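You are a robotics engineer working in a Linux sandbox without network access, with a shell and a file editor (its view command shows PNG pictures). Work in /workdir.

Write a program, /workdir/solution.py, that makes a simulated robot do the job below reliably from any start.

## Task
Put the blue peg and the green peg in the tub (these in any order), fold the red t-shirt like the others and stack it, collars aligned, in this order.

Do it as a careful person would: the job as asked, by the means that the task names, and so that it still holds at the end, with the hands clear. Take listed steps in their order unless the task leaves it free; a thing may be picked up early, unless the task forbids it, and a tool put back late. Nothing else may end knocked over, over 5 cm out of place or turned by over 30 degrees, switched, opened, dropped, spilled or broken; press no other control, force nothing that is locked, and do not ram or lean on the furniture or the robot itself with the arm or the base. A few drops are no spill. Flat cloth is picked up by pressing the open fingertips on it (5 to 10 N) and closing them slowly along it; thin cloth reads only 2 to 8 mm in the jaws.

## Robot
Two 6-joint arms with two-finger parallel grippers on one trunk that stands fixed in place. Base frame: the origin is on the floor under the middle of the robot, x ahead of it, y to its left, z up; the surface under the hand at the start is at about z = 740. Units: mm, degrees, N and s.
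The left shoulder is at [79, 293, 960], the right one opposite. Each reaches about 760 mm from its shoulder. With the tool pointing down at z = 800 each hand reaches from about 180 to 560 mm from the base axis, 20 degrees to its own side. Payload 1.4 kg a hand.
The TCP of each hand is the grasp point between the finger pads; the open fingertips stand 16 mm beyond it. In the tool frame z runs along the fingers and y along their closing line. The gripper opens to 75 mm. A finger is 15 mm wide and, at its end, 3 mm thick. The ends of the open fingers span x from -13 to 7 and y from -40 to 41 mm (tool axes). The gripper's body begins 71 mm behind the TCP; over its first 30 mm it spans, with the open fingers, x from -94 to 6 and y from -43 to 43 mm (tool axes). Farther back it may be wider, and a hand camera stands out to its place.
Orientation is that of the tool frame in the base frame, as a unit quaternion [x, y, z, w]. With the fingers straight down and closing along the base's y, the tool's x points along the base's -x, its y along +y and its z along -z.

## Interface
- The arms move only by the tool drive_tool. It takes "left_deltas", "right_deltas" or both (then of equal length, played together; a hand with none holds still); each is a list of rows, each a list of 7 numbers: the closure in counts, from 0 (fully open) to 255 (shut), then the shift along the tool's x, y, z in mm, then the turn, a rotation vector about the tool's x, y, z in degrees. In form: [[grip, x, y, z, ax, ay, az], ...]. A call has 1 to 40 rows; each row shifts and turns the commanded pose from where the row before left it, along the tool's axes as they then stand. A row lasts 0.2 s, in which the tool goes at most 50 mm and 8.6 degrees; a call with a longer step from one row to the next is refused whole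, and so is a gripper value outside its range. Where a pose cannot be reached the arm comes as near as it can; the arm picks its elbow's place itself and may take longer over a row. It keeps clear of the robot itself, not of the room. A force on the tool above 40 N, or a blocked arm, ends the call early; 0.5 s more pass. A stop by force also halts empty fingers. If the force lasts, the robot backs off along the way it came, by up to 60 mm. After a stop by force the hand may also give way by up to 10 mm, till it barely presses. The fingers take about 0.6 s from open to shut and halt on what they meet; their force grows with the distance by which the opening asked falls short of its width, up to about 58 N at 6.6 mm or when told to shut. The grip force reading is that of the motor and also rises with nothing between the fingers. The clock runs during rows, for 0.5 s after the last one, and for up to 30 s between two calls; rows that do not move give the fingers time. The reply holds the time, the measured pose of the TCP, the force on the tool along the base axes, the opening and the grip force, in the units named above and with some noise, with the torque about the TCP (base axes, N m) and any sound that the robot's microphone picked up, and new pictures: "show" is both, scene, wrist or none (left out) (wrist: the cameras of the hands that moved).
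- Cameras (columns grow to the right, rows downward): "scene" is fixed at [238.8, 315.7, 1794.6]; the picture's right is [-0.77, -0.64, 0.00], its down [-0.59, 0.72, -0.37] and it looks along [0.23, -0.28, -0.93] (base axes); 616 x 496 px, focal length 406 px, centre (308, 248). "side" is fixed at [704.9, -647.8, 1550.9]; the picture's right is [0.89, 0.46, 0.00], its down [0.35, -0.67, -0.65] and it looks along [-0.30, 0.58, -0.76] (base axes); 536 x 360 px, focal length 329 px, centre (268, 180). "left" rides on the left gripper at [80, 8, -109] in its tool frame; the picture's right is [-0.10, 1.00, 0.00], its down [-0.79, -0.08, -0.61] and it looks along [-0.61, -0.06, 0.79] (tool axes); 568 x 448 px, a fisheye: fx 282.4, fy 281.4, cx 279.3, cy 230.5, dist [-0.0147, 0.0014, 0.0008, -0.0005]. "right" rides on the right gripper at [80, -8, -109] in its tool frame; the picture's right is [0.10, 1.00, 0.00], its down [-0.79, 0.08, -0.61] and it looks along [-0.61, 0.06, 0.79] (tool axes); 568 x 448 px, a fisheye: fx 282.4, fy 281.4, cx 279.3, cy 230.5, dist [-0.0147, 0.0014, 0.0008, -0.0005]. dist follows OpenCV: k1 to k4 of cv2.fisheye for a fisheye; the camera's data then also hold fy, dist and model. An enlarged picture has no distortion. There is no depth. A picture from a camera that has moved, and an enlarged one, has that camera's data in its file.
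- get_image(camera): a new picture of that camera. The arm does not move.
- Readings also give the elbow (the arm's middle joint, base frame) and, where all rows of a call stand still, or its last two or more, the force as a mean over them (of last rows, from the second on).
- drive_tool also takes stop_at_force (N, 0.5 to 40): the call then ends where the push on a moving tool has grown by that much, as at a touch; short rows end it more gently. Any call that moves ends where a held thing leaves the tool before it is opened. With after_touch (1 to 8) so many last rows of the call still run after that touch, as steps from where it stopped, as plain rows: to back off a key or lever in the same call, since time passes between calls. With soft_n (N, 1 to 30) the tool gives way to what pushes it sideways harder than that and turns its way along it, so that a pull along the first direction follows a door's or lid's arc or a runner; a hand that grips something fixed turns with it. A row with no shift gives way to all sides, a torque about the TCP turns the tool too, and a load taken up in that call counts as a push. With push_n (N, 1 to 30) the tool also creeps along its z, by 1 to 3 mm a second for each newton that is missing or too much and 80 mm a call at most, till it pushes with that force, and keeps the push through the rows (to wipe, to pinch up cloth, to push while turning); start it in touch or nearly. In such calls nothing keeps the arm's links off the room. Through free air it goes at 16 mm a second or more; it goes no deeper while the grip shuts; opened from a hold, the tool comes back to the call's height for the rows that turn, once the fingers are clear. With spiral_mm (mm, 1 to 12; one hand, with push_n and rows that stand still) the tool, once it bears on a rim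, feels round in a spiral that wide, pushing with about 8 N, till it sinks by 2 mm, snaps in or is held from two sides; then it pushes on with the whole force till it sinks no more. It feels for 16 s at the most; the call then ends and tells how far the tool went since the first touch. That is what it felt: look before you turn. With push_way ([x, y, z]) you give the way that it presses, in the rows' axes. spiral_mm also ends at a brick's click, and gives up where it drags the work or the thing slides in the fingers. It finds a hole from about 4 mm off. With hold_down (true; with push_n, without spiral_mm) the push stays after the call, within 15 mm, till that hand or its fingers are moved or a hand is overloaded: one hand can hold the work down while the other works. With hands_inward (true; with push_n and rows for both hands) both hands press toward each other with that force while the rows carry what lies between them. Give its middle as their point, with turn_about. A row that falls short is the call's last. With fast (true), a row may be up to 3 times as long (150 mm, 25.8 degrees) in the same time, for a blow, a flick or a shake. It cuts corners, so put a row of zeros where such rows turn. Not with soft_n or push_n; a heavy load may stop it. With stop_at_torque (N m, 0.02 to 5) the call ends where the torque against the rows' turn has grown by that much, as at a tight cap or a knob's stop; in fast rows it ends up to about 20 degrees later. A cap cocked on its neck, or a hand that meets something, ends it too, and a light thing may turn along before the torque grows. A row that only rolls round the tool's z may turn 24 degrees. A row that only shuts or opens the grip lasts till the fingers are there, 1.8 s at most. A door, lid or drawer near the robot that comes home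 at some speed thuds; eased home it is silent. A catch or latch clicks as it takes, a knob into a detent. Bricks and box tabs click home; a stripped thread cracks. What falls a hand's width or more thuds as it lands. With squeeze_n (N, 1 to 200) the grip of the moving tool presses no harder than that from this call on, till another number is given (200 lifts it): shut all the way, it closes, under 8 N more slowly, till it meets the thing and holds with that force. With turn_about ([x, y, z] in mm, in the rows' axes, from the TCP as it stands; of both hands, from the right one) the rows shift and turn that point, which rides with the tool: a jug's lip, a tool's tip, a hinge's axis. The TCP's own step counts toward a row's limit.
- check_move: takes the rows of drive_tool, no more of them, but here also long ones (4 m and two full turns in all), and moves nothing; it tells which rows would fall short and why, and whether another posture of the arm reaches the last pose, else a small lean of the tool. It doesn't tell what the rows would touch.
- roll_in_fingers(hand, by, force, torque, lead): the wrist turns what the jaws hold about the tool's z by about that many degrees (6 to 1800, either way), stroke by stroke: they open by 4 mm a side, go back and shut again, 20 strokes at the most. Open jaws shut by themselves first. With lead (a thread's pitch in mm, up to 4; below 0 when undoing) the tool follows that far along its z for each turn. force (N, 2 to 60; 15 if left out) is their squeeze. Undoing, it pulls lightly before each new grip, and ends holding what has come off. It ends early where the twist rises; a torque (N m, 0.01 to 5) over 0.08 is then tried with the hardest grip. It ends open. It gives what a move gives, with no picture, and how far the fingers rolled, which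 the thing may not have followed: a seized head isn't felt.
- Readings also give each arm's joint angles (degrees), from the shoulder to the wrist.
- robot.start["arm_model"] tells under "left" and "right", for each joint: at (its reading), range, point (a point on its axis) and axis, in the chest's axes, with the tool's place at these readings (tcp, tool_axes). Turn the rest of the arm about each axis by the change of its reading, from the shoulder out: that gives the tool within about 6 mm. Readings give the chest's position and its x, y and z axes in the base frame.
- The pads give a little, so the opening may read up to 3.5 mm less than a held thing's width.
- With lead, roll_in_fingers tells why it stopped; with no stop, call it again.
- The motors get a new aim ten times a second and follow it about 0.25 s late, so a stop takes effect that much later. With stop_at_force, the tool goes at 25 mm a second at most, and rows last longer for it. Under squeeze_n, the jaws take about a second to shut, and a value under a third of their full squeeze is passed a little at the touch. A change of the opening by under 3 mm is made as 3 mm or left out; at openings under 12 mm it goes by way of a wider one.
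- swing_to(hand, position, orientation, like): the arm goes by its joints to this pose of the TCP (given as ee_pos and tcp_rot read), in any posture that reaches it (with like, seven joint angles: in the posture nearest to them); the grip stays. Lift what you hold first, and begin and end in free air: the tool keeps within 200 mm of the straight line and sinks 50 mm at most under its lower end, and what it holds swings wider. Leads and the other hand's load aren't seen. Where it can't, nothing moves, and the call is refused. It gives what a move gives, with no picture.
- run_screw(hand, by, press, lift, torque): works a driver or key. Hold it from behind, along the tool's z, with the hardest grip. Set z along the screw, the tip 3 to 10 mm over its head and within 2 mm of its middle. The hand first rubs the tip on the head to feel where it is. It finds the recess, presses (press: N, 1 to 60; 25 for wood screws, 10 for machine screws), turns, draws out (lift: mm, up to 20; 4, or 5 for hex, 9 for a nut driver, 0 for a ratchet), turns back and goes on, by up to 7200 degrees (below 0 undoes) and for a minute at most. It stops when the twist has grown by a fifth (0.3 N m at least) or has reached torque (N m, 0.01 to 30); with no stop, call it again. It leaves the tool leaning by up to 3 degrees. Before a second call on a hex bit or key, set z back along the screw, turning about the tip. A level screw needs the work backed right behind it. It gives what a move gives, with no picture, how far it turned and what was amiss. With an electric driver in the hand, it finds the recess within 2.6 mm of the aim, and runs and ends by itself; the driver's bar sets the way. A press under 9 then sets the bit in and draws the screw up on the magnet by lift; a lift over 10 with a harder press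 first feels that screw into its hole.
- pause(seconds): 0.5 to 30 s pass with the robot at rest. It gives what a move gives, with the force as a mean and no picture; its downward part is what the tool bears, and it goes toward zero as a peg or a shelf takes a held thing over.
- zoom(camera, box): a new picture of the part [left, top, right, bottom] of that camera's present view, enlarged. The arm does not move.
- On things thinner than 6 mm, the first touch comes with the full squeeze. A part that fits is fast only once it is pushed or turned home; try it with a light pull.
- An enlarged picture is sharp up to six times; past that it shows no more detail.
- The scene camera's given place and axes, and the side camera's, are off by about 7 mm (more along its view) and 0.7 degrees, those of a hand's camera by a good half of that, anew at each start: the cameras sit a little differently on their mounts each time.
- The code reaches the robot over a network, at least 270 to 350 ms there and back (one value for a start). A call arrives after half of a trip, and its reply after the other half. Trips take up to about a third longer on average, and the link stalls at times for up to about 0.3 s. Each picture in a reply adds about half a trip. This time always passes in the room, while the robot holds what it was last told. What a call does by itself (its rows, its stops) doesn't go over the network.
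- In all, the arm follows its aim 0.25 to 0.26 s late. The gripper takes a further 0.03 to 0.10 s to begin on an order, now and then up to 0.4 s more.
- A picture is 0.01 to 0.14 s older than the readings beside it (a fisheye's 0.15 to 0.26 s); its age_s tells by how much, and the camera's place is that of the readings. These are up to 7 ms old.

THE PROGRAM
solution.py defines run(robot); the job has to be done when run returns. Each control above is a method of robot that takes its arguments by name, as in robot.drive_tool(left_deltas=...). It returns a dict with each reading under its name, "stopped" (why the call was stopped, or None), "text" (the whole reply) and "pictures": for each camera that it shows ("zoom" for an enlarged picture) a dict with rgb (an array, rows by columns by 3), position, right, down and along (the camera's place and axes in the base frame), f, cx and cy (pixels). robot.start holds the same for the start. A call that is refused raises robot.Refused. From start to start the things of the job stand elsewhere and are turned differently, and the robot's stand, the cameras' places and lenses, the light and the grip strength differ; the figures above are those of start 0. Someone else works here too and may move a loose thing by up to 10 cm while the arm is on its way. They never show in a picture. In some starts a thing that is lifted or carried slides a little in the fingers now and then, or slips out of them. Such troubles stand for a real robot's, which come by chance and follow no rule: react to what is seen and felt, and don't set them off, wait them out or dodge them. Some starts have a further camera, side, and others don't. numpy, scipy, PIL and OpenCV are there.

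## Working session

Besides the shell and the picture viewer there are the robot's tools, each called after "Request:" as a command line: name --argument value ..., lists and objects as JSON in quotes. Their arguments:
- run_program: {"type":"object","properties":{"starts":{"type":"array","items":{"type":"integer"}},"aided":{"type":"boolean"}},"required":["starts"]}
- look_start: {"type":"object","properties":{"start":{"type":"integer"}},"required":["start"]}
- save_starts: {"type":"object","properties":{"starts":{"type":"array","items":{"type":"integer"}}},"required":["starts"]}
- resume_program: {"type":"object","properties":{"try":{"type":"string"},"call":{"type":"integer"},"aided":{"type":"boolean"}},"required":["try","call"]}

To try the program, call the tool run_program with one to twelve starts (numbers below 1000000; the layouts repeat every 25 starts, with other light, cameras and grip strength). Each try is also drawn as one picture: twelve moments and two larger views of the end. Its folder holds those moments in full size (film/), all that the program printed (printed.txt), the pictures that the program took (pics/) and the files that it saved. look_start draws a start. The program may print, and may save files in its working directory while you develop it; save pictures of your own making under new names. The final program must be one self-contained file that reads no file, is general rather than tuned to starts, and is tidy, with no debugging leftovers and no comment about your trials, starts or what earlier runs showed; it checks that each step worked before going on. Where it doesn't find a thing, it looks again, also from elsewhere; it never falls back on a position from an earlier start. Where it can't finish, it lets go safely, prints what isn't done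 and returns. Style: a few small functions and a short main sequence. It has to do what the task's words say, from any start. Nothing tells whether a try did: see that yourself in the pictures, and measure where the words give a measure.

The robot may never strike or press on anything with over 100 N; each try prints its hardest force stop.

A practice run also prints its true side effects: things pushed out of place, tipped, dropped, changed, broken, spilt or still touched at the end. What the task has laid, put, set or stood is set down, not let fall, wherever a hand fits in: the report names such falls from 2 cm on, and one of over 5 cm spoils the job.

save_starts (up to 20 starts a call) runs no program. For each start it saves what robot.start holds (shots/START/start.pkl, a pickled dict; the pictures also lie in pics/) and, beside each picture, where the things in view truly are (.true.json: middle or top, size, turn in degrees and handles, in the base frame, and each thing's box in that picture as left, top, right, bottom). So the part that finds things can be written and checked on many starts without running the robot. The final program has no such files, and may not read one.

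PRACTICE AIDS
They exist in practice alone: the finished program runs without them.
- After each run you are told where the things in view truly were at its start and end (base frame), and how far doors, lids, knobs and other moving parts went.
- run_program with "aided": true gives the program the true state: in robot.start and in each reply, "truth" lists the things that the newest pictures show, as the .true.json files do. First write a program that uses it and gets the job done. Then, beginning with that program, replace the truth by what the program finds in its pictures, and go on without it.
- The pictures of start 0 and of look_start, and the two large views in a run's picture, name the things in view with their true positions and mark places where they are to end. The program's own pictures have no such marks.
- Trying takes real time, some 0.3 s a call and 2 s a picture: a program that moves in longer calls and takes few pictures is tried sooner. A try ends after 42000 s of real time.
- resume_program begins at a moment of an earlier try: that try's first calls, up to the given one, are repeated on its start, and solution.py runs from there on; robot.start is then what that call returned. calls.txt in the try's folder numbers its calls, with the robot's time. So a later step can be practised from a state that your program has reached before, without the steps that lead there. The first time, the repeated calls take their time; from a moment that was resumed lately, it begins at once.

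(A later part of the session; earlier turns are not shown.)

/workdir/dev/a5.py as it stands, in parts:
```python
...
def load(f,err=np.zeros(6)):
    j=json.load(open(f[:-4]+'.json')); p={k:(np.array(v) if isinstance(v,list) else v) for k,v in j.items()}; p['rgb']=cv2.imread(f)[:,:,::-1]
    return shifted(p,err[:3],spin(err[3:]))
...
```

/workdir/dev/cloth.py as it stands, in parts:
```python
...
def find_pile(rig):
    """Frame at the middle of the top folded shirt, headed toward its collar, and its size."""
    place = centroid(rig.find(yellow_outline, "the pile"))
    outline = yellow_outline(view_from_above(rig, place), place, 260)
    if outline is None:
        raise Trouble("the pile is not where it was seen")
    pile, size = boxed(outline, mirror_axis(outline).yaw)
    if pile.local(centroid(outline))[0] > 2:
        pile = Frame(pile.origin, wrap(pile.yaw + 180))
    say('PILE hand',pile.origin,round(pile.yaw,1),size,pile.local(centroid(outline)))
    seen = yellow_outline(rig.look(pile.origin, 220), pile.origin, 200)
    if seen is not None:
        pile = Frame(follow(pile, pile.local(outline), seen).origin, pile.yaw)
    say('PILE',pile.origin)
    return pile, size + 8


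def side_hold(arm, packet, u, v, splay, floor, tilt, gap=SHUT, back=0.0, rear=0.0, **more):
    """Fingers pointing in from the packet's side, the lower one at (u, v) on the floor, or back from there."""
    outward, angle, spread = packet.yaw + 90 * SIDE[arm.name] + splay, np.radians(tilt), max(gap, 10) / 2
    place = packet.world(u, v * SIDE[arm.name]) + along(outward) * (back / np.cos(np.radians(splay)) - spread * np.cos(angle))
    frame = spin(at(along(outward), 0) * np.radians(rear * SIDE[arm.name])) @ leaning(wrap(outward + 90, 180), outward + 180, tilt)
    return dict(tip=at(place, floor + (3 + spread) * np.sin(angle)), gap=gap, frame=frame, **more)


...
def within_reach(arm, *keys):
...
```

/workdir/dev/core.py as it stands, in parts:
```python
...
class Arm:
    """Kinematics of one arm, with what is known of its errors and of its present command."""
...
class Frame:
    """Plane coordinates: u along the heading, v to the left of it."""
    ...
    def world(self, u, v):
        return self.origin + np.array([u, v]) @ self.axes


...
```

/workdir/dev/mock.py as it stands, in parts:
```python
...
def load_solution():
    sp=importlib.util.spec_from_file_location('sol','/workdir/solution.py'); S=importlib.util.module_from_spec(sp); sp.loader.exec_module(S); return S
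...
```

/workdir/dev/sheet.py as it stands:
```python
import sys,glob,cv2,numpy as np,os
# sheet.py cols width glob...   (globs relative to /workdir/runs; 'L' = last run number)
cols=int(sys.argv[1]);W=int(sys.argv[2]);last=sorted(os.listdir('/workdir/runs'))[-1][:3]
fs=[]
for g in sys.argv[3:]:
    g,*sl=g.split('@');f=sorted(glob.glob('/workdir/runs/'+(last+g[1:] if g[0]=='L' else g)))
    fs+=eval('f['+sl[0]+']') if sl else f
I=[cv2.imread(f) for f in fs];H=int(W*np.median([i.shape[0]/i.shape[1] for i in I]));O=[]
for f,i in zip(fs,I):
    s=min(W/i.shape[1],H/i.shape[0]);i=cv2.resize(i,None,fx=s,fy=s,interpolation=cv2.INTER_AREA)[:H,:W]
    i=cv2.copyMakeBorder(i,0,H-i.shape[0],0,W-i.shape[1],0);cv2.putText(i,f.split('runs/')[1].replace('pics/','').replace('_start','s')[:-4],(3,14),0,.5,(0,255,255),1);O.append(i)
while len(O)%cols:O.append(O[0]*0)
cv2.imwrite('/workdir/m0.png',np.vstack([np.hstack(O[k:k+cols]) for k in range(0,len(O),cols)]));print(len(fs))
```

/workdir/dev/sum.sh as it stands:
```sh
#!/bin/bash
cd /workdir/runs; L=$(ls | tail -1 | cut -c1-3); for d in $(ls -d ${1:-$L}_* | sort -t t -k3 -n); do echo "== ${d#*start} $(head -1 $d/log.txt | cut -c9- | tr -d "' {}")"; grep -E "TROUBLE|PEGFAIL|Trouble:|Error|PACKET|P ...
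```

```bash
cd /workdir/dev; ./sum.sh 022 'TRUTH final|TRUTH packet' | cut -c1-170; cat mock.py
```

```text
== 100 
 TRUTH packet top 37.0 mid (0 0 13) neck (114 4 2) hem (77 2 15) (82 -31 8) slv (-3 42 30) (28 78 17) 
 PACKET [397.8   7.8] -1.1 [221.7 197. ] fill 0.89 sides 93 -97
 PLAN 100 8 0 0
 PLAN over [80.  0.] [21, 49, 44]
 RESULT [ 46.2 -11.9] [ 7.3 10.7] 0.0
 TRUTH final top 50.0 mid (0 10 17) neck (104 9 8) hem (73 14 13) (70 -27 7) slv (-8 52 35) (18 84 10) 
<run_path>.Trouble: the red t-shirt does not lie square on the pile
 [229.   14.1] -0.8 [87 85 83 83 82 85 85 83] [79 89 89 89 88 85 83 83]
== 101 slack:0.05,g:90,rear:20,sag:4,back:58
 TRUTH packet top 41.0 mid (0 0 15) neck (114 -2 2) hem (61 12 16) (67 -16 13) slv (70 -46 11) (22 89 12) 
 PACKET [409.7 -30.1] 3.1 [234.9 190.4] fill 0.89 sides 93 -92
 PLAN 90 13 0 -10
 PLAN over [80. 35.] [33, 48, 29]
 RESULT [21.9 -9.2] [ 2.2 -7.1] -0.5
 TRUTH final top 49.0 mid (9 -2 15) neck (120 -8 -1) hem (74 14 15) (71 -26 13) slv (72 -54 11) (30 80 9) 
 [213.5 -34.7] 0.5 [83 88 88 88 87 87 85 84] [93 91 88 85 83 83 82 80]
== 102 slack:0.28,g:110,rear:30,sweep:60
 TRUTH packet top 39.0 mid (0 0 13) neck (109 17 2) hem (77 84 10) (73 -39 9) slv (32 -14 5) (15 77 9) 
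 PACKET [387.3  -8.3] 10.9 [230.2 229.4] fill 0.89 sides 112 -112
 TRUTH final top -3.0 mid (97 377 -29) neck (207 388 -40) hem (179 457 -32) (168 333 -33) slv (129 360 -37) (116 453 -33) 
<run_path>.Trouble: the left hand cannot reach the pile
 [215.6 -43.9] 10.4 [105 103  97  98  99 100 102 103] [101 107 110 112 116 120 118 110]
== 103 sbite:36,swipe:50,g:90,rsplay:-30,back:42
 TRUTH packet top 39.0 mid (0 0 14) neck (108 -6 9) hem (95 20 10) (92 -15 12) slv (13 -93 18) (16 80 8) 
 PACKET [392.4 -16.1] 0.6 [216.8 193. ] fill 0.89 sides 96 -91
 PLAN 90 8 0 0
 PLAN over [80. -0.] [15, 39, 38]
 RESULT [9.  4.6] [-3.6  6.6] 0.7
 TRUTH final top 43.0 mid (-8 0 14) neck (99 -3 8) hem (89 26 10) (89 -42 10) slv (-3 -93 14) (6 77 10) 
 [225.3 -32.4] 3.9 [94 99 91 88 89 86 80 79] [84 85 84 83 86 88 89 91]
== 104 slack:0.05,margin:24,g:110,rear:30,sag:4
 MISSED
 TRUTH packet top 42.0 mid (0 0 16) neck (111 0 2) hem (64 18 13) (70 1 19) slv (20 52 25) (43 75 14) 
 PACKET [389.5  90.8] 5.3 [229.2 186.9] fill 0.89 sides 88 -86
 PLAN 110 8 0 -10
 PLAN over [80.  0.] [31, 52, 50]
 RESULT [ 41.3 -14.9] [-1.3 -7.6] 3.6
 TRUTH final top 53.0 mid (6 4 19) neck (109 -5 1) hem (61 15 12) (62 -1 13) slv (24 55 26) (46 73 13) 
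<run_path>.Trouble: the red t-shirt does not lie square on the pile
 [204.8  88.2] 1.4 [89 87 82 84 91 96 96 94] [87 86 85 82 76 64 54 51]
== 105 rsplay:0,margin:24,g:90,sweep:100,wrise:14
 TRUTH final top -12.0 mid (131 434 -35) neck (-62 424 -40) hem (337 462 -19) (327 473 -33) slv (23 476 -27) (27 359 -20) 
<run_path>.Trouble: a hand fell short of its way
 [205.4  85.4] 3.2 [91 86 82 81 81 83 82 80] [87 91 93 93 90 83 71 66]
== 106 sbite:36,swipe:50,slack:0.05,back:58
 TRUTH packet top 42.0 mid (0 0 13) neck (112 6 2) hem (80 15 9) (79 -30 8) slv (39 23 16) (20 44 9) 
 PACKET [408.4  21.9] 4.4 [232.4 200. ] fill 0.88 sides 98 -98
 PLAN 100 8 8 40
 PLAN over [80. 95.] [52, 52, 44]
 RESULT [38.9 -8.9] [ 3.9 13.1] 4.3
 TRUTH final top 44.0 mid (2 9 17) neck (107 19 1) hem (75 41 10) (72 -33 9) slv (40 34 13) (21 45 22) 
<run_path>.Trouble: the red t-shirt does not lie square on the pile
 [222.4  14.3] 1.6 [91 93 87 82 80 83 88 88] [82 90 93 94 95 94 90 87]
== 107 slack:0.28,margin:24,sag:4,rsplay:0
 TRUTH final top -9.0 mid (104 444 -34) neck (-91 435 -40) hem (307 469 -26) (325 450 -26) slv (-18 468 -26) (-5 374 -21) 
 [207.3  35.1] 3.7 [89 86 81 80 79 79 80 80] [88 90 91 91 93 91 88 85]
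== 108 slack:0.05,back:42,rshare:0,sag:16
 TRUTH packet top 36.0 mid (0 0 14) neck (113 4 2) hem (65 6 14) (72 -18 13) slv (30 42 28) (43 78 16) 
 PACKET [406.8  -0.7] 5.0 [231.8 187.7] fill 0.9 sides 90 -91
 PLAN 100 8 16 -20
 PLAN over [80. 20.] [32, 50, 35]
 RESULT [42.1  9.9] [10.  33.8] -4.3
 TRUTH final top 46.0 mid (4 18 18) neck (110 4 1) hem (64 20 15) (67 -18 9) slv (33 49 27) (45 84 15) 
<run_path>.Trouble: the red t-shirt does not lie square on the pile
 [220.7 -16.2] 3.0 [91 87 81 81 81 81 81 82] [85 91 92 93 92 91 86 83]
== 109 sbite:36,swipe:50,margin:24,g:110,rear:30,rsplay:-30
 MISSED
 MISSED
 MISSED
 TRUTH final top -17.0 mid (108 464 -35) neck (-81 468 -40) hem (324 463 -25) (312 457 -26) slv (1 530 -31) (0 404 -19) 
<run_path>.Trouble: the cloth would not be pinched
 [222.1  15.1] -1.5 [85 84 78 77 77 79 80 79] [82 85 86 88 87 83 77 74]
== 110 slack:0.28,g:90,rear:15,back:42
 TRUTH packet top 51.0 mid (0 0 14) neck (108 19 3) hem (79 10 9) (87 -21 8) slv (-2 54 30) (-11 89 14) 
 PACKET [407.9  -0.8] 3.9 [225.4 195. ] fill 0.87 sides 93 -96
 PLAN 90 8 0 0
 PLAN over [80. 25.] [17, 42, 35]
 RESULT [ 7.1 -6.7] [2.8 6.3] 4.0
 TRUTH final top 47.0 mid (-8 -1 14) neck (102 15 2) hem (76 15 10) (79 -31 8) slv (-8 55 30) (-21 80 3) 
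 [232.2 -18. ] 6.4 [93 88 83 83 84 85 85 85] [78 83 85 87 88 86 83 83]
== 112 slack:0.15,sag:4,sweep:60
 TRUTH packet top 37.0 mid (0 0 15) neck (114 -9 2) hem (78 32 10) (74 -14 14) slv (51 -57 9) (7 -7 5) 
 PACKET [393.9 -67.6] -0.5 [233.5 202.9] fill 0.89 sides 100 -97
 PLAN 105 23 48 -30
 PLAN over [60. -0.] [15, 33, 29]
 RESULT [ 28.5 -12.1] [12.4 11.8] -4.3
 TRUTH final top 52.0 mid (11 0 16) neck (117 -15 -7) hem (87 44 7) (88 -37 16) slv (61 -65 9) (23 0 10) 
<run_path>.Trouble: the red t-shirt does not lie square on the pile
 [207.4 -78.1] 0.3 [85 87 87 92 93 91 91 90] [84 87 85 83 84 85 83 80]
import sys,os,pickle,json,importlib.util,traceback,copy
import numpy as np,cv2
from scipy.spatial.transform import Rotation
def load_solution():
    sp=importlib.util.spec_from_file_location('sol','/workdir/solution.py'); S=importlib.util.module_from_spec(sp); sp.loader.exec_module(S); return S
FLAT=np.array([(0,55),(22,125),(35,165),(111,256),(199,200),(185,164),(443,163)],float)
def side_poly(stage):
    return [FLAT,np.array([(0,55),(22,125),(100,196),(160,232),(220,170),(280,105),(340,88),(443,80)]),np.array([(0,55),(22,96),(160,90),(443,79)])][stage]
YEL=np.array([(100,0),(112,50),(92,92),(-110,85)],float); YEL=np.r_[YEL,YEL[:0:-1]*[1,-1]]
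class Mock:
    class Refused(Exception): pass
    def __init__(s,S,n,shirt=None,pile=None):
        s.S=S; s.start=pickle.load(open(f'/workdir/shots/{n}/start.pkl','rb')); s.arms={k:S.Arm(k,s.start) for k in S.SIDE}
        s.cmd={k:a.reading for k,a in s.arms.items()}; s.w=dict(left=75.,right=75.); s.t=0; s.shirt=shirt; s.pile=pile; s.stage={1:0,-1:0}; s.poly=None; s.warn=set(); s.cache={}
        s.mount={}
        for k,a in s.arms.items():
            p=s.start['pictures'][k]; t,R=a.reading; s.mount[k]=(R.T@(p['position']-t),{x:R.T@np.array(p[x]) for x in('right','down','along')})
    def polygon(s):
        if s.poly is not None: return s.poly
        return s.shirt.origin+np.r_[[[12,0]],side_poly(s.stage[1]),side_poly(s.stage[-1])[::-1]*[1,-1]]@s.shirt.axes
    def render(s,p):
        S=s.S; im=np.zeros(p['rgb'].shape,np.uint8); im[:]=(140,128,112)
        for poly,z,c in ((s.pile.origin+YEL@s.pile.axes,774,(220,190,60)),(s.polygon(),getattr(s,'z',744),(170,55,60))):
            d=np.concatenate([np.linspace(a,b,30) for a,b in zip(poly,np.roll(poly,-1,0))]); cv2.fillPoly(im,[np.clip(S.project(p,np.c_[d,np.full(len(d),z)]),-5000,5000).round().astype(np.int32)],c)
        return dict(p,rgb=im)
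    def reply(s,show=None,hands=()):
        r=dict(stopped=None,text='',time_s=s.t,pictures={})
        for k,a in s.arms.items():
            t,R=a.chain(a.q)[:2]; j=np.zeros(7); j[s.S.JOINTS]=np.degrees(a.q)
            r.update({k+'_joint angles':j,k+'_grip_width':s.w[k],k+'_ee_pos':t,k+'_tcp_rot':Rotation.from_matrix(R).as_quat(),k+'_wrist_force':[0,0,0]})
            if show and k in hands: r['pictures'][k]=s.render(dict(s.start['pictures'][k],position=t+R@s.mount[k][0],**{x:R@v for x,v in s.mount[k][1].items()}))
        return r
    def goto(s,k,t,R,seed):
        a=s.arms[k]; s.cmd[k]=(t,R); a.q,miss=a.inverse(t+R@s.S.FINGERTIP,R,a.q if seed else None); tip=t+R@s.S.FINGERTIP; cam=tip+R@[80,0,-125]
        who=[f.name for f in traceback.extract_stack() if f.filename.endswith('solution.py') and f.name not in('play','move','_logged','together','peek','swing')][-2:]
        if miss>2: s.warn.add(f'{k} miss {who}')
        if abs(cam[1])<450 and cam[0]<184 and cam[2]<885: s.warn.add(f'{k} camera {who}')
        if abs(tip[1])<450 and tip[2]<850 and tip[0]<170+60*abs(R[0,1])**.5: s.warn.add(f'{k} tip {who}')
    def drive_tool(s,left_deltas=None,right_deltas=None,show=None,**o):
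        hands=[]
        for k,rows in (('left',left_deltas),('right',right_deltas)):
            if not rows: continue
            hands.append(k); assert len(rows)<=40
            for g,*d in rows:
                assert np.linalg.norm(d[:3])<=50 and np.linalg.norm(d[3:])<=8.6 and 0<=g<=255
                t,R=s.cmd[k]; s.goto(k,t+R@d[:3],R@s.S.spin(np.radians(d[3:])),True); s.w[k]=max(7,75*(1-g/255))
        s.t+=0.8+0.2*len(left_deltas or right_deltas); return s.reply(show,hands)
    def swing_to(s,hand,position,orientation):
        s.goto(hand,np.array(position),Rotation.from_quat(orientation).as_matrix(),False); s.t+=2; return s.reply()
    def zoom(s,camera,box):
        p=s.start['pictures']['scene']; k=616/max(box[2]-box[0],box[3]-box[1])
        return dict(pictures=dict(zoom=s.render(dict(p,f=p['f']*k,cx=(p['cx']-box[0])*k,cy=(p['cy']-box[1])*k,rgb=np.zeros((int((box[3]-box[1])*k),int((box[2]-box[0])*k),3))))))
def trial(n,shirt,pile):
    S=load_solution(); S.FRICTION_LAG*=0; S.LAG_PER_REACH*=0; S.STEADY_SAG*=0; S.STIFFNESS*=1e6
    m=Mock(S,n,S.Frame(shirt[:2],shirt[2]),S.Frame(pile[:2],pile[2])); log=[]
    S.say=lambda *a: log.append(' '.join(map(str,a))); S.truth=S.say_picture=S.dump=S.side_view=lambda *a,**k:None
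    if hasattr(S,'_move'): S.Rig.move=S._move
    def after(name,fn):
        f=getattr(S,name)
        def g(*a,**k): r=f(*a,**k); fn(*a); return r
        setattr(S,name,g)
    def hem(rig,sh,side,*a): m.stage[side]=1; m.shirt.origin[0]+=9
    def slv(rig,sh,side,*a): m.stage[side]=2
    after('fold_hem',hem); after('fold_sleeve',slv)
    td=S.Rig.touch_down
    def touch(rig,stage):
        who=[f.name for f in traceback.extract_stack()]
        if 'slide_into_reach' in who: m.shirt.origin[0]=S.COLLAR_X
        if 'fold_collar' in who: m.poly=m.shirt.origin+np.array([(50,90),(242,80),(242,-80),(50,-90)])@m.shirt.axes
        return td(rig,stage)
    S.Rig.touch_down=touch
    def col(*a): m.poly=m.shirt.world(140,0)+YEL@m.shirt.axes*1.03; m.z=754
    def stk(*a): m.poly=m.pile.origin+YEL@m.pile.axes*1.03; m.z=794
    after('fold_collar',col); after('stack',stk)
    rig=S.Rig(m); S.P.update(S.VARIANTS.get(n,{}) if isinstance(getattr(S,'VARIANTS',0),dict) else {})
    try: S.fold_and_stack(rig)
    except Exception: log.append('FAILED '+traceback.format_exc()[-500:])
    return log,m.warn
PILES=[(339,-402,4),(276,-421,-1),(298,-392,3),(355,-392,20),(289,-352,10),(272,-333,-2),(347,-464,-20),(319,-392,0),(291,-449,12),(311,-453,-2),(342,-431,6),(327,-391,11),(290,-488,23)]
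if __name__=='__main__':
    import re; os.chdir('/tmp')
    for n in map(int,sys.argv[2:] or range(13)):
        T={t['name']:t for t in json.load(open(f'/workdir/shots/{n}/pics/000_scene.true.json'))['things']}['red t-shirt']
        nk=np.array(T['neck'][:2]); h=np.array(T['own_corners'])[:2,:2].mean(0); yaw=np.degrees(np.arctan2(*(h-nk)[::-1]))
        log,warn=trial(n,(nk[0]-12,nk[1],yaw),PILES[n]); print('==',n,warn or '')
        for l in log:
            if re.search(sys.argv[1],l): print('  ',l)
```

```bash
cd /workdir/runs; ls 022_start100 022_start100/pics | head -120
```

```text
022_start100:
calls.txt
film
film.png
final.png
lag.txt
log.txt
o00.png
o01.png
o02.png
o03.png
o04.png
o05.png
o06.png
packet.png
pics
printed.txt
solution.py
state_cal.txt
state_final.txt
state_o00.txt
state_o01.txt
state_o02.txt
state_o03.txt
state_o04.txt
state_o05.txt
state_o06.txt
state_packet.txt

022_start100/pics:
000_left.json
000_left.png
000_right.json
000_right.png
000_scene.json
000_scene.png
000_side.json
000_side.png
003_zoom.json
003_zoom.png
006_left.json
006_left.png
007_left.json
007_left.png
008_left.json
008_left.png
010_left.json
010_left.png
011_left.json
011_left.png
013_left.json
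013_left.png
017_right.json
017_right.png
018_right.json
018_right.png
020_right.json
020_right.png
021_right.json
021_right.png
023_right.json
023_right.png
024_right.json
024_right.png
027_scene.json
027_scene.png
028_zoom.json
028_zoom.png
030_right.json
030_right.png
033_zoom.json
033_zoom.png
034_zoom.json
034_zoom.png
046_zoom.json
046_zoom.png
058_zoom.json
058_zoom.png
061_right.json
061_right.png
071_zoom.json
071_zoom.png
073_right.json
073_right.png
083_zoom.json
083_zoom.png
085_left.json
085_left.png
094_zoom.json
094_zoom.png
096_left.json
096_left.png
105_zoom.json
105_zoom.png
106_scene.json
106_scene.png
110_left.json
110_left.png
110_right.json
110_right.png
115_zoom.json
115_zoom.png
116_left.json
116_left.png
116_right.json
116_right.png
118_zoom.json
118_zoom.png
119_left.json
119_left.png
119_right.json
119_right.png
125_zoom.json
125_zoom.png
127_right.json
127_right.png
129_zoom.json
129_zoom.png
130_scene.json
130_scene.png
```

```bash
cd /workdir/runs; ls 022_start100/pics/*.png | tail -28 | xargs -n1 basename | tr '\n' ' '; echo; ls 022_start103/pics/*.png | tail -28 | xargs -n1 basename | tr '\n' ' '; cd ../dev; python3 sheet.py 4 480 '022_start100/pics/1[4-9]*_*.png@-16:'
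```

```text
105_zoom.png 106_scene.png 110_left.png 110_right.png 115_zoom.png 116_left.png 116_right.png 118_zoom.png 119_left.png 119_right.png 125_zoom.png 127_right.png 129_zoom.png 130_scene.png 131_zoom.png 139_left.png 139_right.png 140_zoom.png 141_left.png 141_right.png 143_zoom.png 145_left.png 145_right.png 146_left.png 147_right.png 153_right.png 155_zoom.png 156_scene.png 
104_zoom.png 105_scene.png 109_left.png 109_right.png 114_zoom.png 115_left.png 115_right.png 117_zoom.png 118_left.png 118_right.png 124_zoom.png 126_right.png 129_zoom.png 130_scene.png 131_zoom.png 139_left.png 139_right.png 140_zoom.png 141_left.png 141_right.png 143_zoom.png 145_left.png 145_right.png 146_left.png 147_right.png 153_right.png 155_zoom.png 156_scene.png 11
```

View /workdir/m0.png

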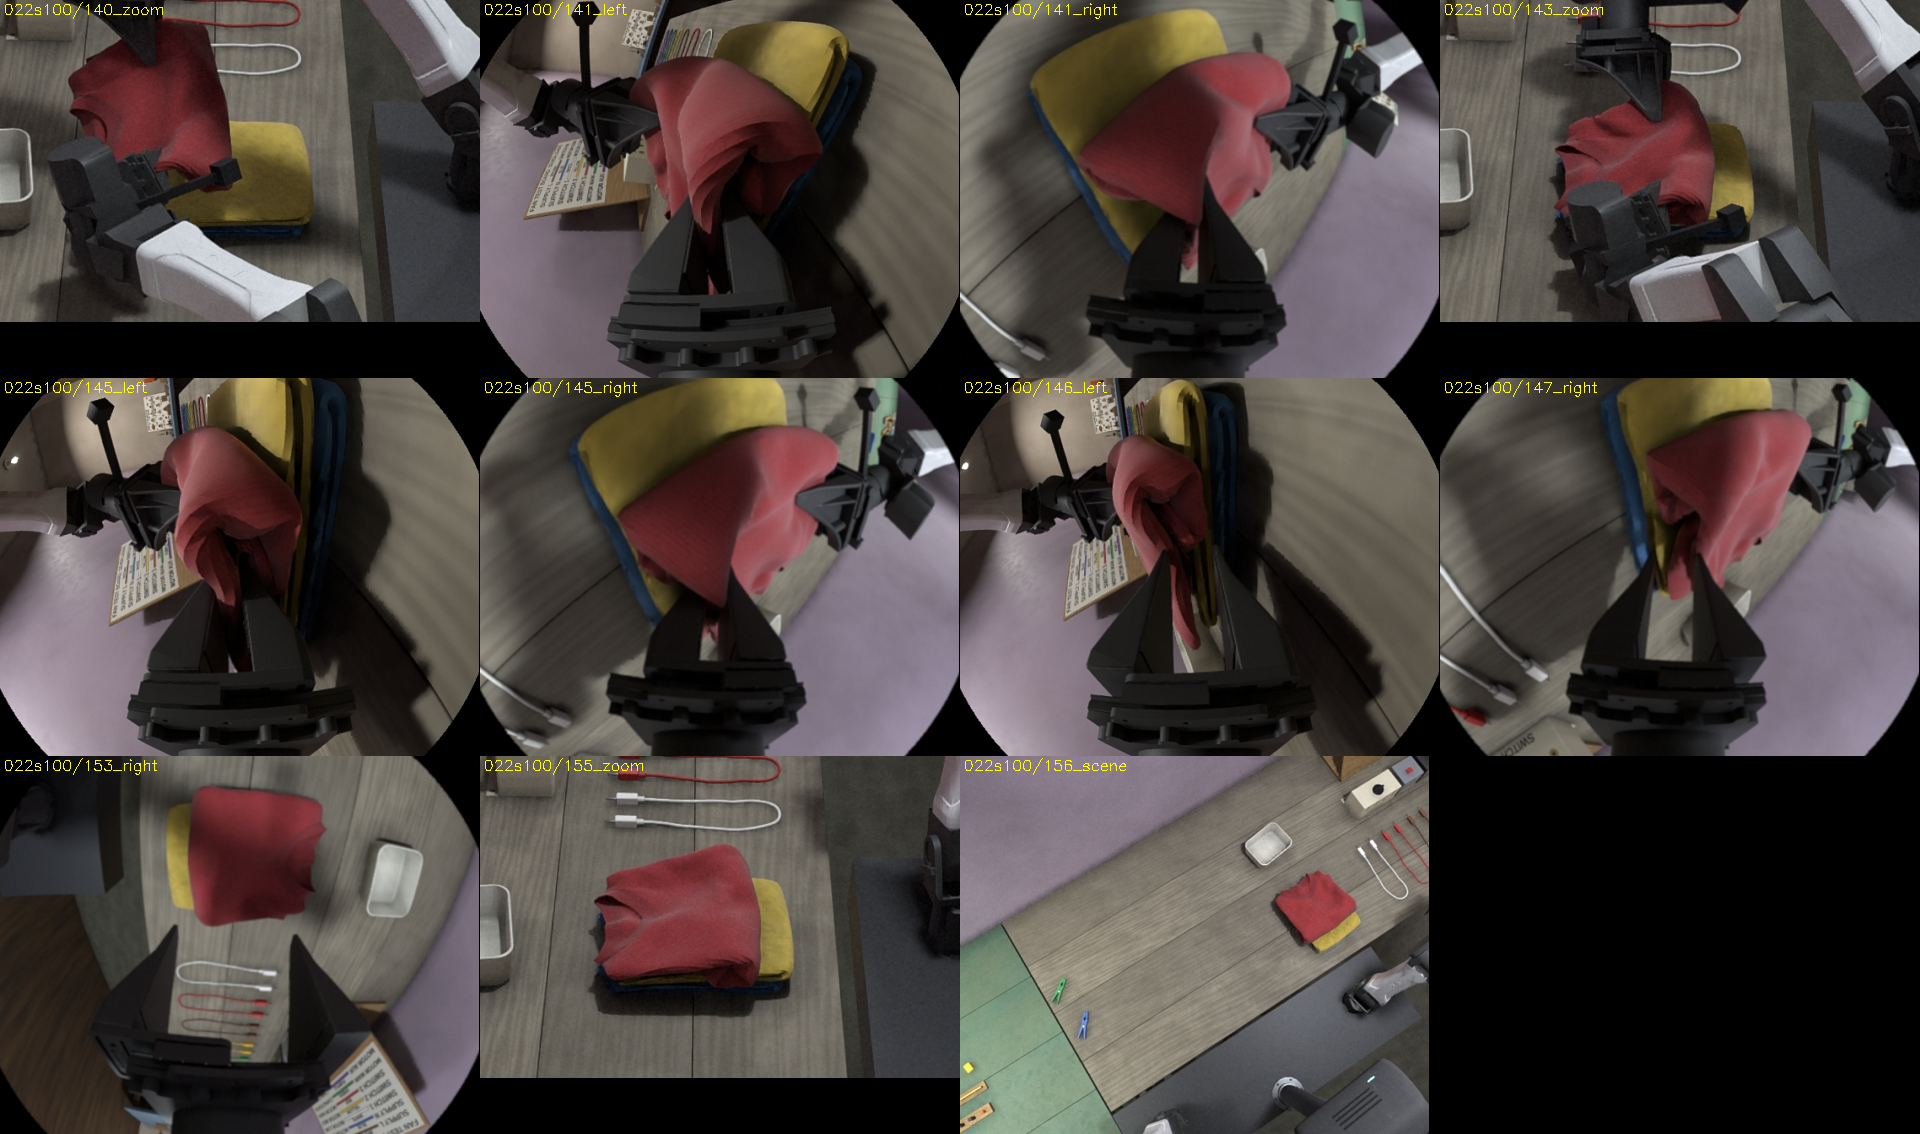

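```bash
cd /workdir/dev; cat > f1.py <<'EOF'
import pickle,numpy as np,sys
from itertools import product
import mock
S=mock.load_solution()
for n,p in enumerate(mock.PILES):
    st=pickle.load(open(f'/workdir/shots/{n}/start.pkl','rb')); arm=S.Arm('left',st)
    pile=S.Frame(p[:2],p[2]); pile=S.Frame(pile.world(-114.5,-6),p[2]); out=[]
    for g in (50,60,70,80,90):
        best=None
        for aside in range(0,100,6):
            for splay in sorted(range(-50,50,5),key=abs):
                t=S.Frame(pile.world(5,aside),p[2])
                if S.within_reach(arm,S.side_hold(arm,t,g,58,splay,790,74),S.side_hold(arm,t,g,58,splay,817,74,rear=25)): best=(aside,splay);break
            if best:break
        out.append(f'g{g}:{best}')
    print(n,p,*out,flush=True)
EOF
time python3 f1.py; python3 - <<'EOF'
import pickle,numpy as np
st=pickle.load(open('/workdir/shots/0/start.pkl','rb'))
print(st['arm_model']['left'])
EOF
```

```text
0 (339, -402, 4) g50:(0, -5) g60:(0, 0) g70:(0, 0) g80:(0, 0) g90:(0, 0)
1 (276, -421, -1) g50:(24, -25) g60:(6, -20) g70:(0, -15) g80:(0, -10) g90:(0, -5)
2 (298, -392, 3) g50:(0, -20) g60:(0, -15) g70:(0, -10) g80:(0, -5) g90:(0, -5)
3 (355, -392, 20) g50:(0, -15) g60:(0, -10) g70:(0, -5) g80:(0, 0) g90:(0, 0)
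4 (289, -352, 10) g50:(0, -35) g60:(0, -30) g70:(0, -25) g80:(0, -20) g90:(0, -15)
5 (272, -333, -2) g50:(0, -25) g60:(0, -20) g70:(0, -15) g80:(0, -10) g90:(0, -10)
6 (347, -464, -20) g50:(0, 25) g60:(0, 30) g70:(0, 35) g80:(0, 35) g90:(0, 40)
7 (319, -392, 0) g50:(0, -5) g60:(0, -5) g70:(0, 0) g80:(0, 0) g90:(0, 0)
8 (291, -449, 12) g50:(72, -40) g60:(54, -35) g70:(42, -30) g80:(30, -25) g90:(18, -20)
9 (311, -453, -2) g50:(24, -10) g60:(12, -5) g70:(6, 0) g80:(0, 5) g90:(0, 5)
10 (342, -431, 6) g50:(0, -5) g60:(0, 0) g70:(0, 0) g80:(0, 0) g90:(0, 0)
11 (327, -391, 11) g50:(0, -20) g60:(0, -15) g70:(0, -10) g80:(0, -5) g90:(0, 0)
12 (290, -488, 23) g50:None g60:None g70:None g80:None g90:None
{'at': [19.36, 17.63, 0.0, 90.39, 70.82, 90.81, 18.53], 'range': [[-148.0, 173.0], [-88.0, 118.0], [0.0, 0.0], [2.0, 175.0], [-88.0, 88.0], [2.0, 178.0], [-118.0, 118.0]], 'point': [[60.0, 300.0, -40.9], [78.9, 293.3, 0.0], [78.9, 293.3, 0.0], [154.3, 266.9, 251.6], [391.6, 183.5, 232.9], [430.3, 169.9, 159.7], [393.9, 183.2, 123.6]], 'axis': [[0.0, 0.0, -1.0], [0.3314, 0.9435, 0.0], [0.0, 0.0, 0.0], [0.3314, 0.9435, 0.0], [0.3314, 0.9435, 0.0], [0.9433, -0.3314, 0.0203], [-0.0238, -0.0066, 0.9997]], 'slides': [False, False, False, False, False, False, False], 'tcp': [353.0, 184.7, -8.4], 'tool_axes': [[-0.9996, 0.0144, -0.0237], [0.0142, 0.9999, 0.0069], [0.0238, 0.0066, -0.9997]]}
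real	0m12.567s
user	0m12.644s
sys	0m0.056s
```

```bash
cd /workdir/runs; for d in 022_*; do echo "== $d"; grep -E "SHIRT|LOOK|shoulders| hem " $d/log.txt | grep -v TRUTH| sed 's/^\[[ 0-9]*\]//' | cut -c1-120; done | head -150
```

```text
== 022_start100
 SHIRT [216.5  16.9] -0.8 446 164 [114.5 257.8] [199.5 201.8]
 SHIRT [212.4  17. ] -1.0 445 164 [113.4 257.2] [198.9 201.6]
 SHIRT [211.9  17.7] -1.2 444 164 [113.  256.8] [198.7 201.5]
 hem right [ 0.4 -0.  -0.9] [ 0.5  0.1 -0.9]
 LOOK [219.9  11.4] -1.2 [135 251 229 165 164 164 164 164] [115 195 224 167 109  98  92  92]
 LOOK [221.1   9.2] -0.8 [132 251 229 166 165 164 163 163] [80 89 86 86 86 85 87 88]
 hem left [ 0.4 -0.  -0.9] [ 0.5 -0.1 -0.8]
 LOOK [227.8   9. ] 0.3 [115 208 232 180 116  97  86  82] [79 89 87 88 87 85 85 85]
 LOOK [229.   14.1] -0.8 [87 85 83 83 82 85 85 83] [79 89 89 89 88 85 83 83]
 shoulders [15.5 72.7 14.8 69.3]
== 022_start101
 SHIRT [179.6 -51.4] 4.0 451 166 [112.6 260.3] [201.4 204.1]
 SHIRT [196.5 -47. ] 3.0 450 162 [115.3 259.5] [202.9 202.8]
 hem left [ 0.3  0.  -1. ] [ 0.5 -0.1 -0.9]
 LOOK [202.5 -40.8] 2.4 [111 205 235 183 123 101  87  84] [135 250 233 165 164 162 161 160]
 LOOK [205.  -33.2] 1.1 [87 89 86 86 85 88 87 86] [128 252 232 166 164 162 160 159]
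 hem right [ 0.3  0.  -1. ] [ 0.4  0.1 -0.9]
 LOOK [212.7 -32. ] 0.0 [85 88 86 87 87 87 86 84] [116 199 235 175 113  93  88  87]
 LOOK [213.5 -34.7] 0.5 [83 88 88 88 87 87 85 84] [93 91 88 85 83 83 82 80]
 shoulders [12.7 70.1 17.1 78.3]
== 022_start102
 SHIRT [178.5 -34.4] 6.8 451 166 [114.9 260. ] [201.7 204.3]
 SHIRT [202.1 -35.1] 7.2 449 163 [114.9 258.7] [203.2 201.4]
 hem right [ 0.4  0.  -0.9] [ 0.4  0.1 -0.9]
 LOOK [205.9 -36.6] 7.4 [132 250 232 164 163 162 161 161] [126 234 232 153 149 139 117 110]
 LOOK [210.9 -45.8] 9.2 [130 252 230 165 164 162 160 160] [104 107 108 109 115 121 117 111]
 hem left [ 0.3  0.  -1. ] [ 0.4 -0.  -0.9]
 LOOK [215.8 -46.7] 10.8 [116 220 236 190 145 138 126 124] [102 106 109 111 116 119 118 111]
 LOOK [215.6 -43.9] 10.4 [105 103  97  98  99 100 102 103] [101 107 110 112 116 120 118 110]
 shoulders [26.1 91.4 20.5 88.7]
== 022_start103
 SHIRT [221.5 -37.9] 3.6 446 164 [113.4 257.7] [198.7 202.1]
 SHIRT [215.1 -36.4] 3.4 445 164 [109.6 257.4] [198.4 201.6]
 SHIRT [214.1 -36.4] 3.4 445 164 [110.7 257.3] [198.1 203.1]
 hem left [ 0.4  0.  -0.9] [ 0.6 -0.1 -0.8]
 LOOK [219.  -31.4] 4.3 [102 199 237 186 129 107  88  85] [133 252 229 165 165 164 163 163]
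 LOOK [219.1 -28.6] 3.8 [ 94 102  90  77  86  86  82  80] [125 254 227 166 165 165 164 163]
 hem right [ 0.4  0.  -0.9] [ 0.5  0.1 -0.8]
 LOOK [223.7 -28.1] 3.1 [ 95 100  91  86  89  87  81  81] [111 199 225 168 114  99  93  93]
 LOOK [225.3 -32.4] 3.9 [94 99 91 88 89 86 80 79] [84 85 84 83 86 88 89 91]
 shoulders [23.7 82.2 18.9 69.9]
== 022_start104
 SHIRT [182.7  79.6] 5.0 448 165 [110.6 259.1] [199.3 202.6]
 SHIRT [194.6  79.7] 5.4 448 163 [112.  257.5] [202.2 201.7]
 hem left [ 0.7  0.1 -0.7] [ 0.7  0.2 -0.7]
 LOOK [200.3  78.2] 3.9 [129 251 230 164 164 163 162 161] [105 189 235 172 100  72  66  66]
 LOOK [201.   75.6] 4.4 [125 250 229 165 165 162 162 161] [90 86 83 80 75 67 68 68]
 hem left [ 0.2  0.  -1. ] [ 0.3 -0.  -1. ]
 LOOK [204.8  77.7] 3.9 [110 216 236 189 137 106  93  89] [87 86 84 81 78 67 60 59]
 LOOK [204.8  88.2] 1.4 [89 87 82 84 91 96 96 94] [87 86 85 82 76 64 54 51]
 shoulders [19.1 66.3 15.2 64. ]
== 022_start105
 SHIRT [183.8  86.7] 3.6 446 164 [112.5 257.3] [198.8 202.5]
 SHIRT [196.   83.8] 4.4 445 163 [112.8 256.9] [200.1 200.3]
 hem left [ 0.7  0.  -0.7] [ 0.7  0.2 -0.7]
 LOOK [199.7  84.1] 2.6 [132 249 229 164 163 163 162 161] [118 198 227 166  99  83  74  69]
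 LOOK [201.2  80.6] 3.2 [132 250 229 165 164 162 161 160] [91 92 91 90 88 83 73 70]
 hem left [ 0.2  0.  -1. ] [ 0.3 -0.  -0.9]
 LOOK [204.3  79.8] 4.2 [106 201 236 183 121  98  82  80] [89 92 92 91 89 83 72 68]
 LOOK [205.4  85.4] 3.2 [91 86 82 81 81 83 82 80] [87 91 93 93 90 83 71 66]
 shoulders [13.6 67.7 13.7 65.3]
== 022_start106
 SHIRT [259.   16.8] 1.6 448 165 [114.3 258.3] [200.5 202.7]
 SHIRT [215.2  16.9] 1.2 447 165 [111.5 257.6] [199.3 204.1]
 SHIRT [211.9  16. ] 1.4 448 165 [112.1 257.1] [200.  201.9]
 hem right [ 0.4  0.  -0.9] [ 0.5  0.1 -0.8]
 LOOK [216.6  13.1] 0.8 [135 251 229 165 165 164 164 164] [112 195 230 171 108 102  96  93]
 LOOK [217.8   9.8] 1.5 [129 253 228 166 165 164 164 164] [88 92 91 90 92 95 94 92]
 hem left [ 0.3  0.  -1. ] [ 0.5 -0.1 -0.9]
 LOOK [221.7   8.4] 2.7 [102 193 239 181 110  90  91  89] [83 90 92 93 93 95 93 90]
 LOOK [222.4  14.3] 1.6 [91 93 87 82 80 83 88 88] [82 90 93 94 95 94 90 87]
 shoulders [24.8 77.8 19.3 70.8]
== 022_start107
 SHIRT [183.5  39.5] 2.2 448 165 [111.7 258. ] [200.6 203.2]
 SHIRT [195.   38.7] 2.4 448 163 [111.9 257.3] [201.2 200.9]
 hem right [ 0.4  0.  -0.9] [ 0.6  0.1 -0.8]
 LOOK [199.9  34. ] 2.7 [133 252 230 164 163 163 162 162] [116 212 232 183 130 116  93  92]
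 LOOK [202.2  29. ] 3.6 [130 251 230 165 164 163 161 160] [91 90 89 86 91 92 93 91]
 hem left [ 0.2  0.  -1. ] [ 0.4 -0.  -0.9]
 LOOK [206.8  29. ] 4.9 [107 202 234 181 118  92  83  80] [88 90 90 90 93 92 90 87]
 LOOK [207.3  35.1] 3.7 [89 86 81 80 79 79 80 80] [88 90 91 91 93 91 88 85]
 shoulders [13.8 65.5 13.8 65.3]
== 022_start108
 SHIRT [207.5 -15.4] 3.4 448 165 [114.4 257.9] [200.5 202.9]
 hem right [ 0.4  0.  -0.9] [ 0.5  0.1 -0.8]
 LOOK [213.3 -19.9] 2.7 [133 251 230 165 165 165 164 164] [112 201 230 177 116 100  87  86]
 LOOK [214.4 -22.4] 3.2 [132 252 229 166 165 165 164 164] [89 91 91 91 91 91 88 87]
 hem left [ 0.4  0.  -0.9] [ 0.5 -0.1 -0.8]
 LOOK [219.  -22.3] 4.2 [108 201 234 181 120  97  85  82] [88 91 91 91 92 90 87 86]
 LOOK [220.7 -16.2] 3.0 [91 87 81 81 81 81 81 82] [85 91 92 93 92 91 86 83]
 shoulders [21.9 76.6 18.5 72.5]
== 022_start109
 SHIRT [231.6  14.7] -0.6 444 164 [112.8 255.9] [198.2 199.8]
 SHIRT [211.9  16.6] -1.0 444 164 [109.6 254.8] [196.7 201.5]
 hem right [ 0.3 -0.  -0.9] [ 0.5  0.1 -0.8]
 LOOK [215.7  14.9] -2.2 [133 250 226 163 163 163 163 163] [111 193 227 169 107  87  81  78]
 LOOK [217.1  11.1] -1.5 [131 251 226 164 163 163 162 163] [90 85 84 84 86 84 80 78]
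 hem left [ 0.4 -0.  -0.9] [ 0.5 -0.1 -0.8]
 LOOK [221.1   8.9] -0.2 [101 190 235 178 113  94  86  85] [84 85 85 86 86 83 79 77]
 LOOK [222.1  15.1] -1.5 [85 84 78 77 77 79 80 79] [82 85 86 88 87 83 77 74]
 shoulders [10.5 61.5 12.3 59.1]
    held = shoulders + pinch_edges(rig, shirt, {
== 022_start110
 SHIRT [235.4 -17.2] 6.6 450 166 [114.5 259.5] [200.4 203.9]
 SHIRT [218.5 -16. ] 6.4 450 166 [112.3 259.3] [201.7 202.4]
 SHIRT [218.5 -16. ] 6.4 450 166 [112.3 259.2] [201.7 202.4]
 hem right [ 0.5  0.1 -0.9] [ 0.6  0.2 -0.8]
 LOOK [226.9 -20.8] 6.3 [134 252 233 167 166 166 165 165] [113 198 230 173 112  95  90  89]
 LOOK [228.1 -23.3] 6.7 [129 253 232 168 167 166 165 165] [86 84 83 83 86 86 85 87]
 hem left [ 0.4  0.  -0.9] [ 0.6 -0.  -0.8]
 LOOK [231.9 -24.5] 7.7 [108 198 240 187 120 100  85  83] [83 84 84 85 87 86 85 86]
 LOOK [232.2 -18. ] 6.4 [93 88 83 83 84 85 85 85] [78 83 85 87 88 86 83 83]
 shoulders [22.9 78.9 15.1 64.7]
== 022_start112
 SHIRT [160.3 -76.9] 0.8 450 166 [115.  259.6] [201.4 205. ]
 SHIRT [195.6 -81.9] 1.2 448 163 [113.4 258.8] [202.5 201.2]
 hem left [ 0.4  0.  -0.9] [ 0.6 -0.1 -0.8]
 LOOK [200.  -77.3] 0.9 [109 213 238 189 136 113  97  96] [131 251 231 165 164 163 162 162]
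 LOOK [201.  -73.6] 0.3 [91 88 85 91 91 92 93 94] [125 252 230 166 165 163 162 161]
 hem right [ 0.3  0.  -1. ] [ 0.4  0.1 -0.9]
 LOOK [206.5 -72.8] -0.7 [88 87 86 91 92 92 92 92] [114 208 231 183 125 107  93  91]
 LOOK [207.4 -78.1] 0.3 [85 87 87 92 93 91 91 90] [84 87 85 83 84 85 83 80]
 shoulders [17.2 70.9 19.7 71.9]
```

```bash
cd /workdir/dev; python3 sheet.py 4 450 '022_start102/o0*.png' '022_start102/packet.png'
```

```text
7
```

View /workdir/m0.png

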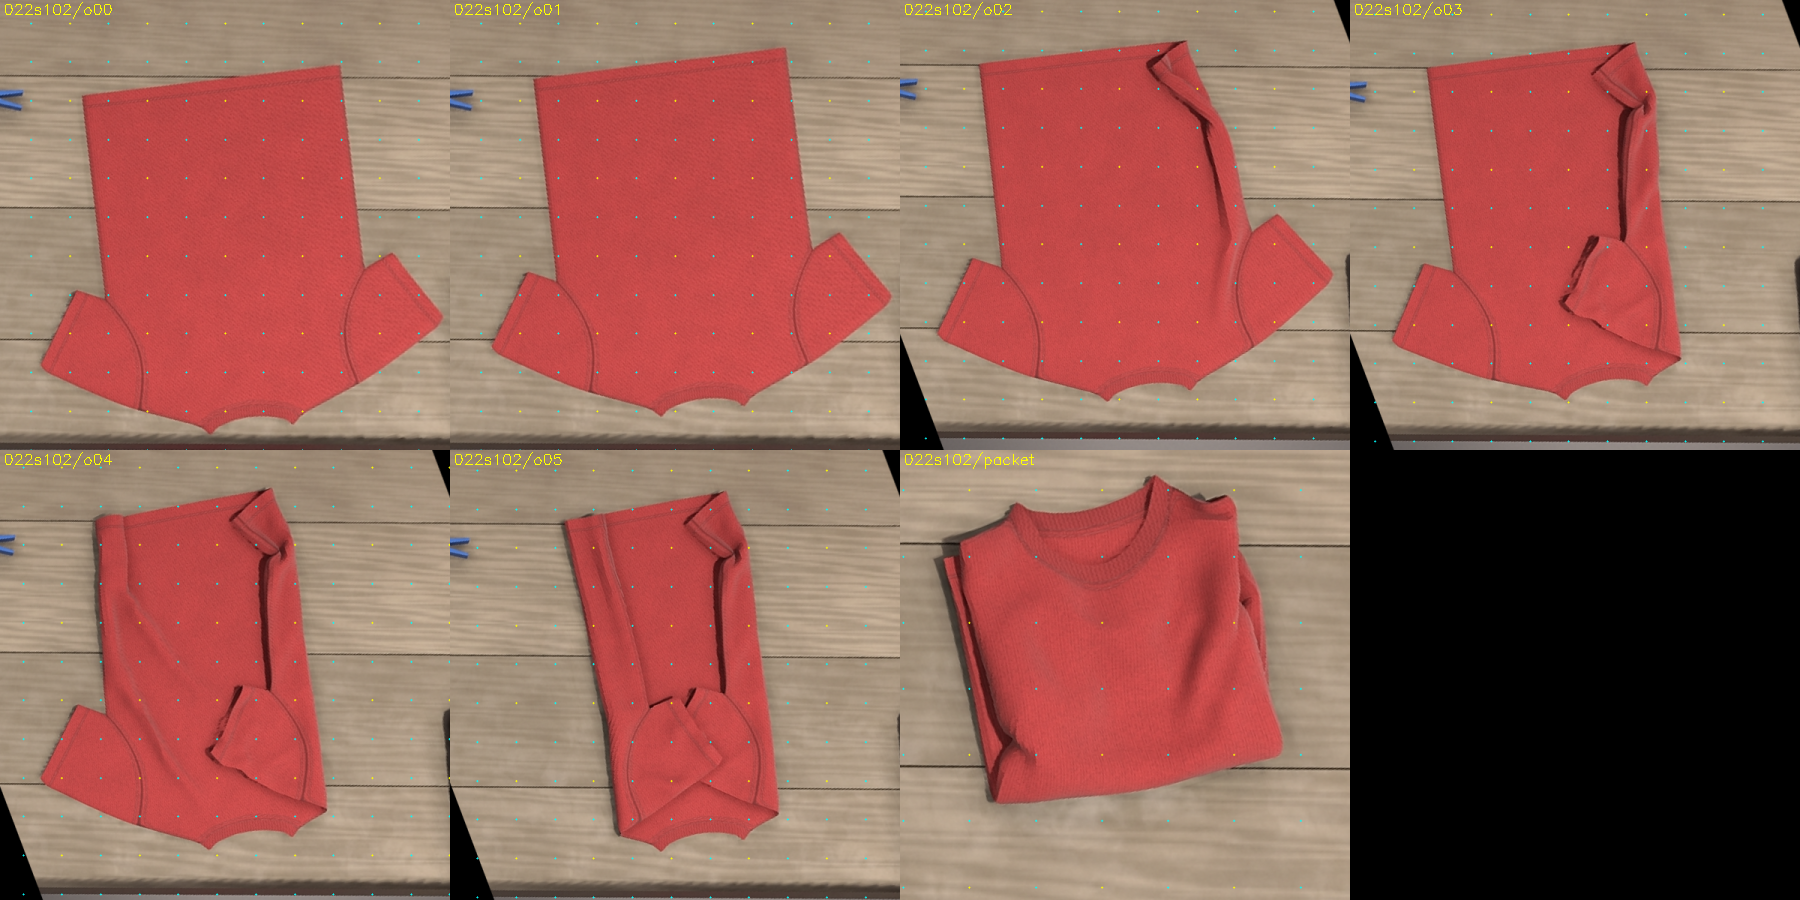

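```bash
cd /workdir/runs; for d in 022_* 019_*; do echo "$d $(grep -E "PILE hand" $d/log.txt | sed 's/^\[[ 0-9]*\]//;s/PILE hand//' | tr '\n' '|')"; done; cd ../dev;  python3 sheet.py 2 568 '022_start102/pics/030_right.png' '022_start102/pics/028_zoom.png'
```

```text
022_start100   [ 328.7 -404.1] 5.2 [216.4 179.3] [-1.2  0.2]|  [ 328.2 -405.5] 4.8 [216.6 179.4] [-1.4 -0.1]|
022_start101   [ 262.7 -427.2] 1.4 [217.3 179.2] [-1.8  0.1]|  [ 262.6 -428.3] 1.4 [217.3 178.1] [-1.3  0.4]|
022_start102   [ 292.1 -395.1] -84.8 [180.  218.2] [-5.8  5. ]|  [ 291.4 -396.7] -84.8 [180.4 219.5] [-5.8  4.9]|
022_start103   [ 346.9 -386. ] 20.0 [218.6 179.9] [-2.4 -0.2]|  [ 347.1 -386.6] 20.0 [218.6 180.4] [-2.3  0.1]|
022_start104   [ 272.3 -356.4] 10.4 [219.2 180.3] [-1.5 -0. ]|  [ 271.6 -357. ] 10.8 [217.7 180.4] [-1.  -0.1]|
022_start105   [ 269.4 -323.9] -2.0 [217.5 178.5] [-2.5  0.1]|
022_start106   [ 345.1 -460.7] -19.0 [217.8 180.8] [-2.1 -0.2]|  [ 345.  -461.7] -18.6 [218.1 180.4] [-2.2  0.4]|
022_start107   [ 310.6 -392.3] 0.8 [217.7 179.8] [-2.1 -0.5]|
022_start108   [ 287.1 -440.6] 13.4 [218.7 182. ] [-2.   0.4]|  [ 287.1 -440.3] 13.6 [218.9 181.8] [-2.2  0.8]|
022_start109   [ 317.3 -444.9] 0.0 [216. 178.] [-1.6 -0.3]|
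022_start110   [ 338.2 -433.7] 6.8 [218.8 181.6] [-1.7 -0.2]|  [ 336.8 -436.7] 7.0 [217.7 182.8] [-1.3  0.2]|
022_start112   [ 281.1 -490.7] 23.6 [221.  182.7] [-2.2  0.5]|  [ 281.2 -490.2] 23.6 [220.8 182.1] [-2.5  0.2]|
019_start0   [ 324.1 -402.2] 4.0 [218.6 179.8] [-1.6 -0.5]|  [ 323.5 -402.3] 4.0 [218.1 179.9] [-1.4 -0.5]|
019_start1   [ 257.5 -423. ] 2.0 [215.8 177.5] [-1.6  0.2]|  [ 258.2 -425. ] 1.4 [217.2 179. ] [-1.4 -0.3]|
019_start10   [ 335. -436.] 6.0 [219.6 182.9] [-1.8 -0.7]|  [ 333.3 -437.6] 6.4 [219.8 182. ] [-2.2 -0.5]|
019_start11   [ 323.2 -387.7] 11.6 [219.6 181.3] [-2.1 -0.1]|  [ 321.3 -388. ] 11.2 [218.8 180.6] [-1.8 -0.3]|
019_start2   [ 285.3 -393. ] 3.2 [218.1 180. ] [-1.8 -0.3]|
019_start3   [ 347.  -386.9] 19.8 [220.7 180.6] [-2.4 -0.2]|  [ 347.  -386.9] 20.6 [220.6 179.2] [-2.7  0.1]|
019_start4   [ 269.4 -350.8] 10.2 [220.3 181.6] [-0.9 -0.3]|  [ 268.9 -351.9] 10.4 [221.2 181.6] [-1.5 -0.2]|
019_start5   [ 274.9 -324.8] 0.0 [216. 178.] [-2.7  0.8]|  [ 274.9 -325.8] 0.0 [216. 180.] [-2.4  0.2]|
019_start6   [ 343.5 -461.2] -19.0 [217.7 180.8] [-2.4 -0.5]|  [ 344.1 -460.5] -19.2 [216.8 180.9] [-1.9 -0.6]|
019_start7   [ 310.7 -390.3] 1.4 [216.1 176.9] [-2.2  0.2]|  [ 311.  -389.8] 1.2 [215.7 176.7] [-2.3  0.4]|
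019_start8   [ 287.9 -440.7] 13.2 [218.6 181.2] [-2.1  0.1]|  [ 288.2 -441. ] 13.4 [218.3 181.5] [-1.9  0.4]|
019_start9   [ 311.2 -449.6] -0.6 [217.7 178.8] [-1.9  0.5]|  [ 311.3 -449.6] -0.6 [217.7 178.9] [-1.6  0.4]|
2
```

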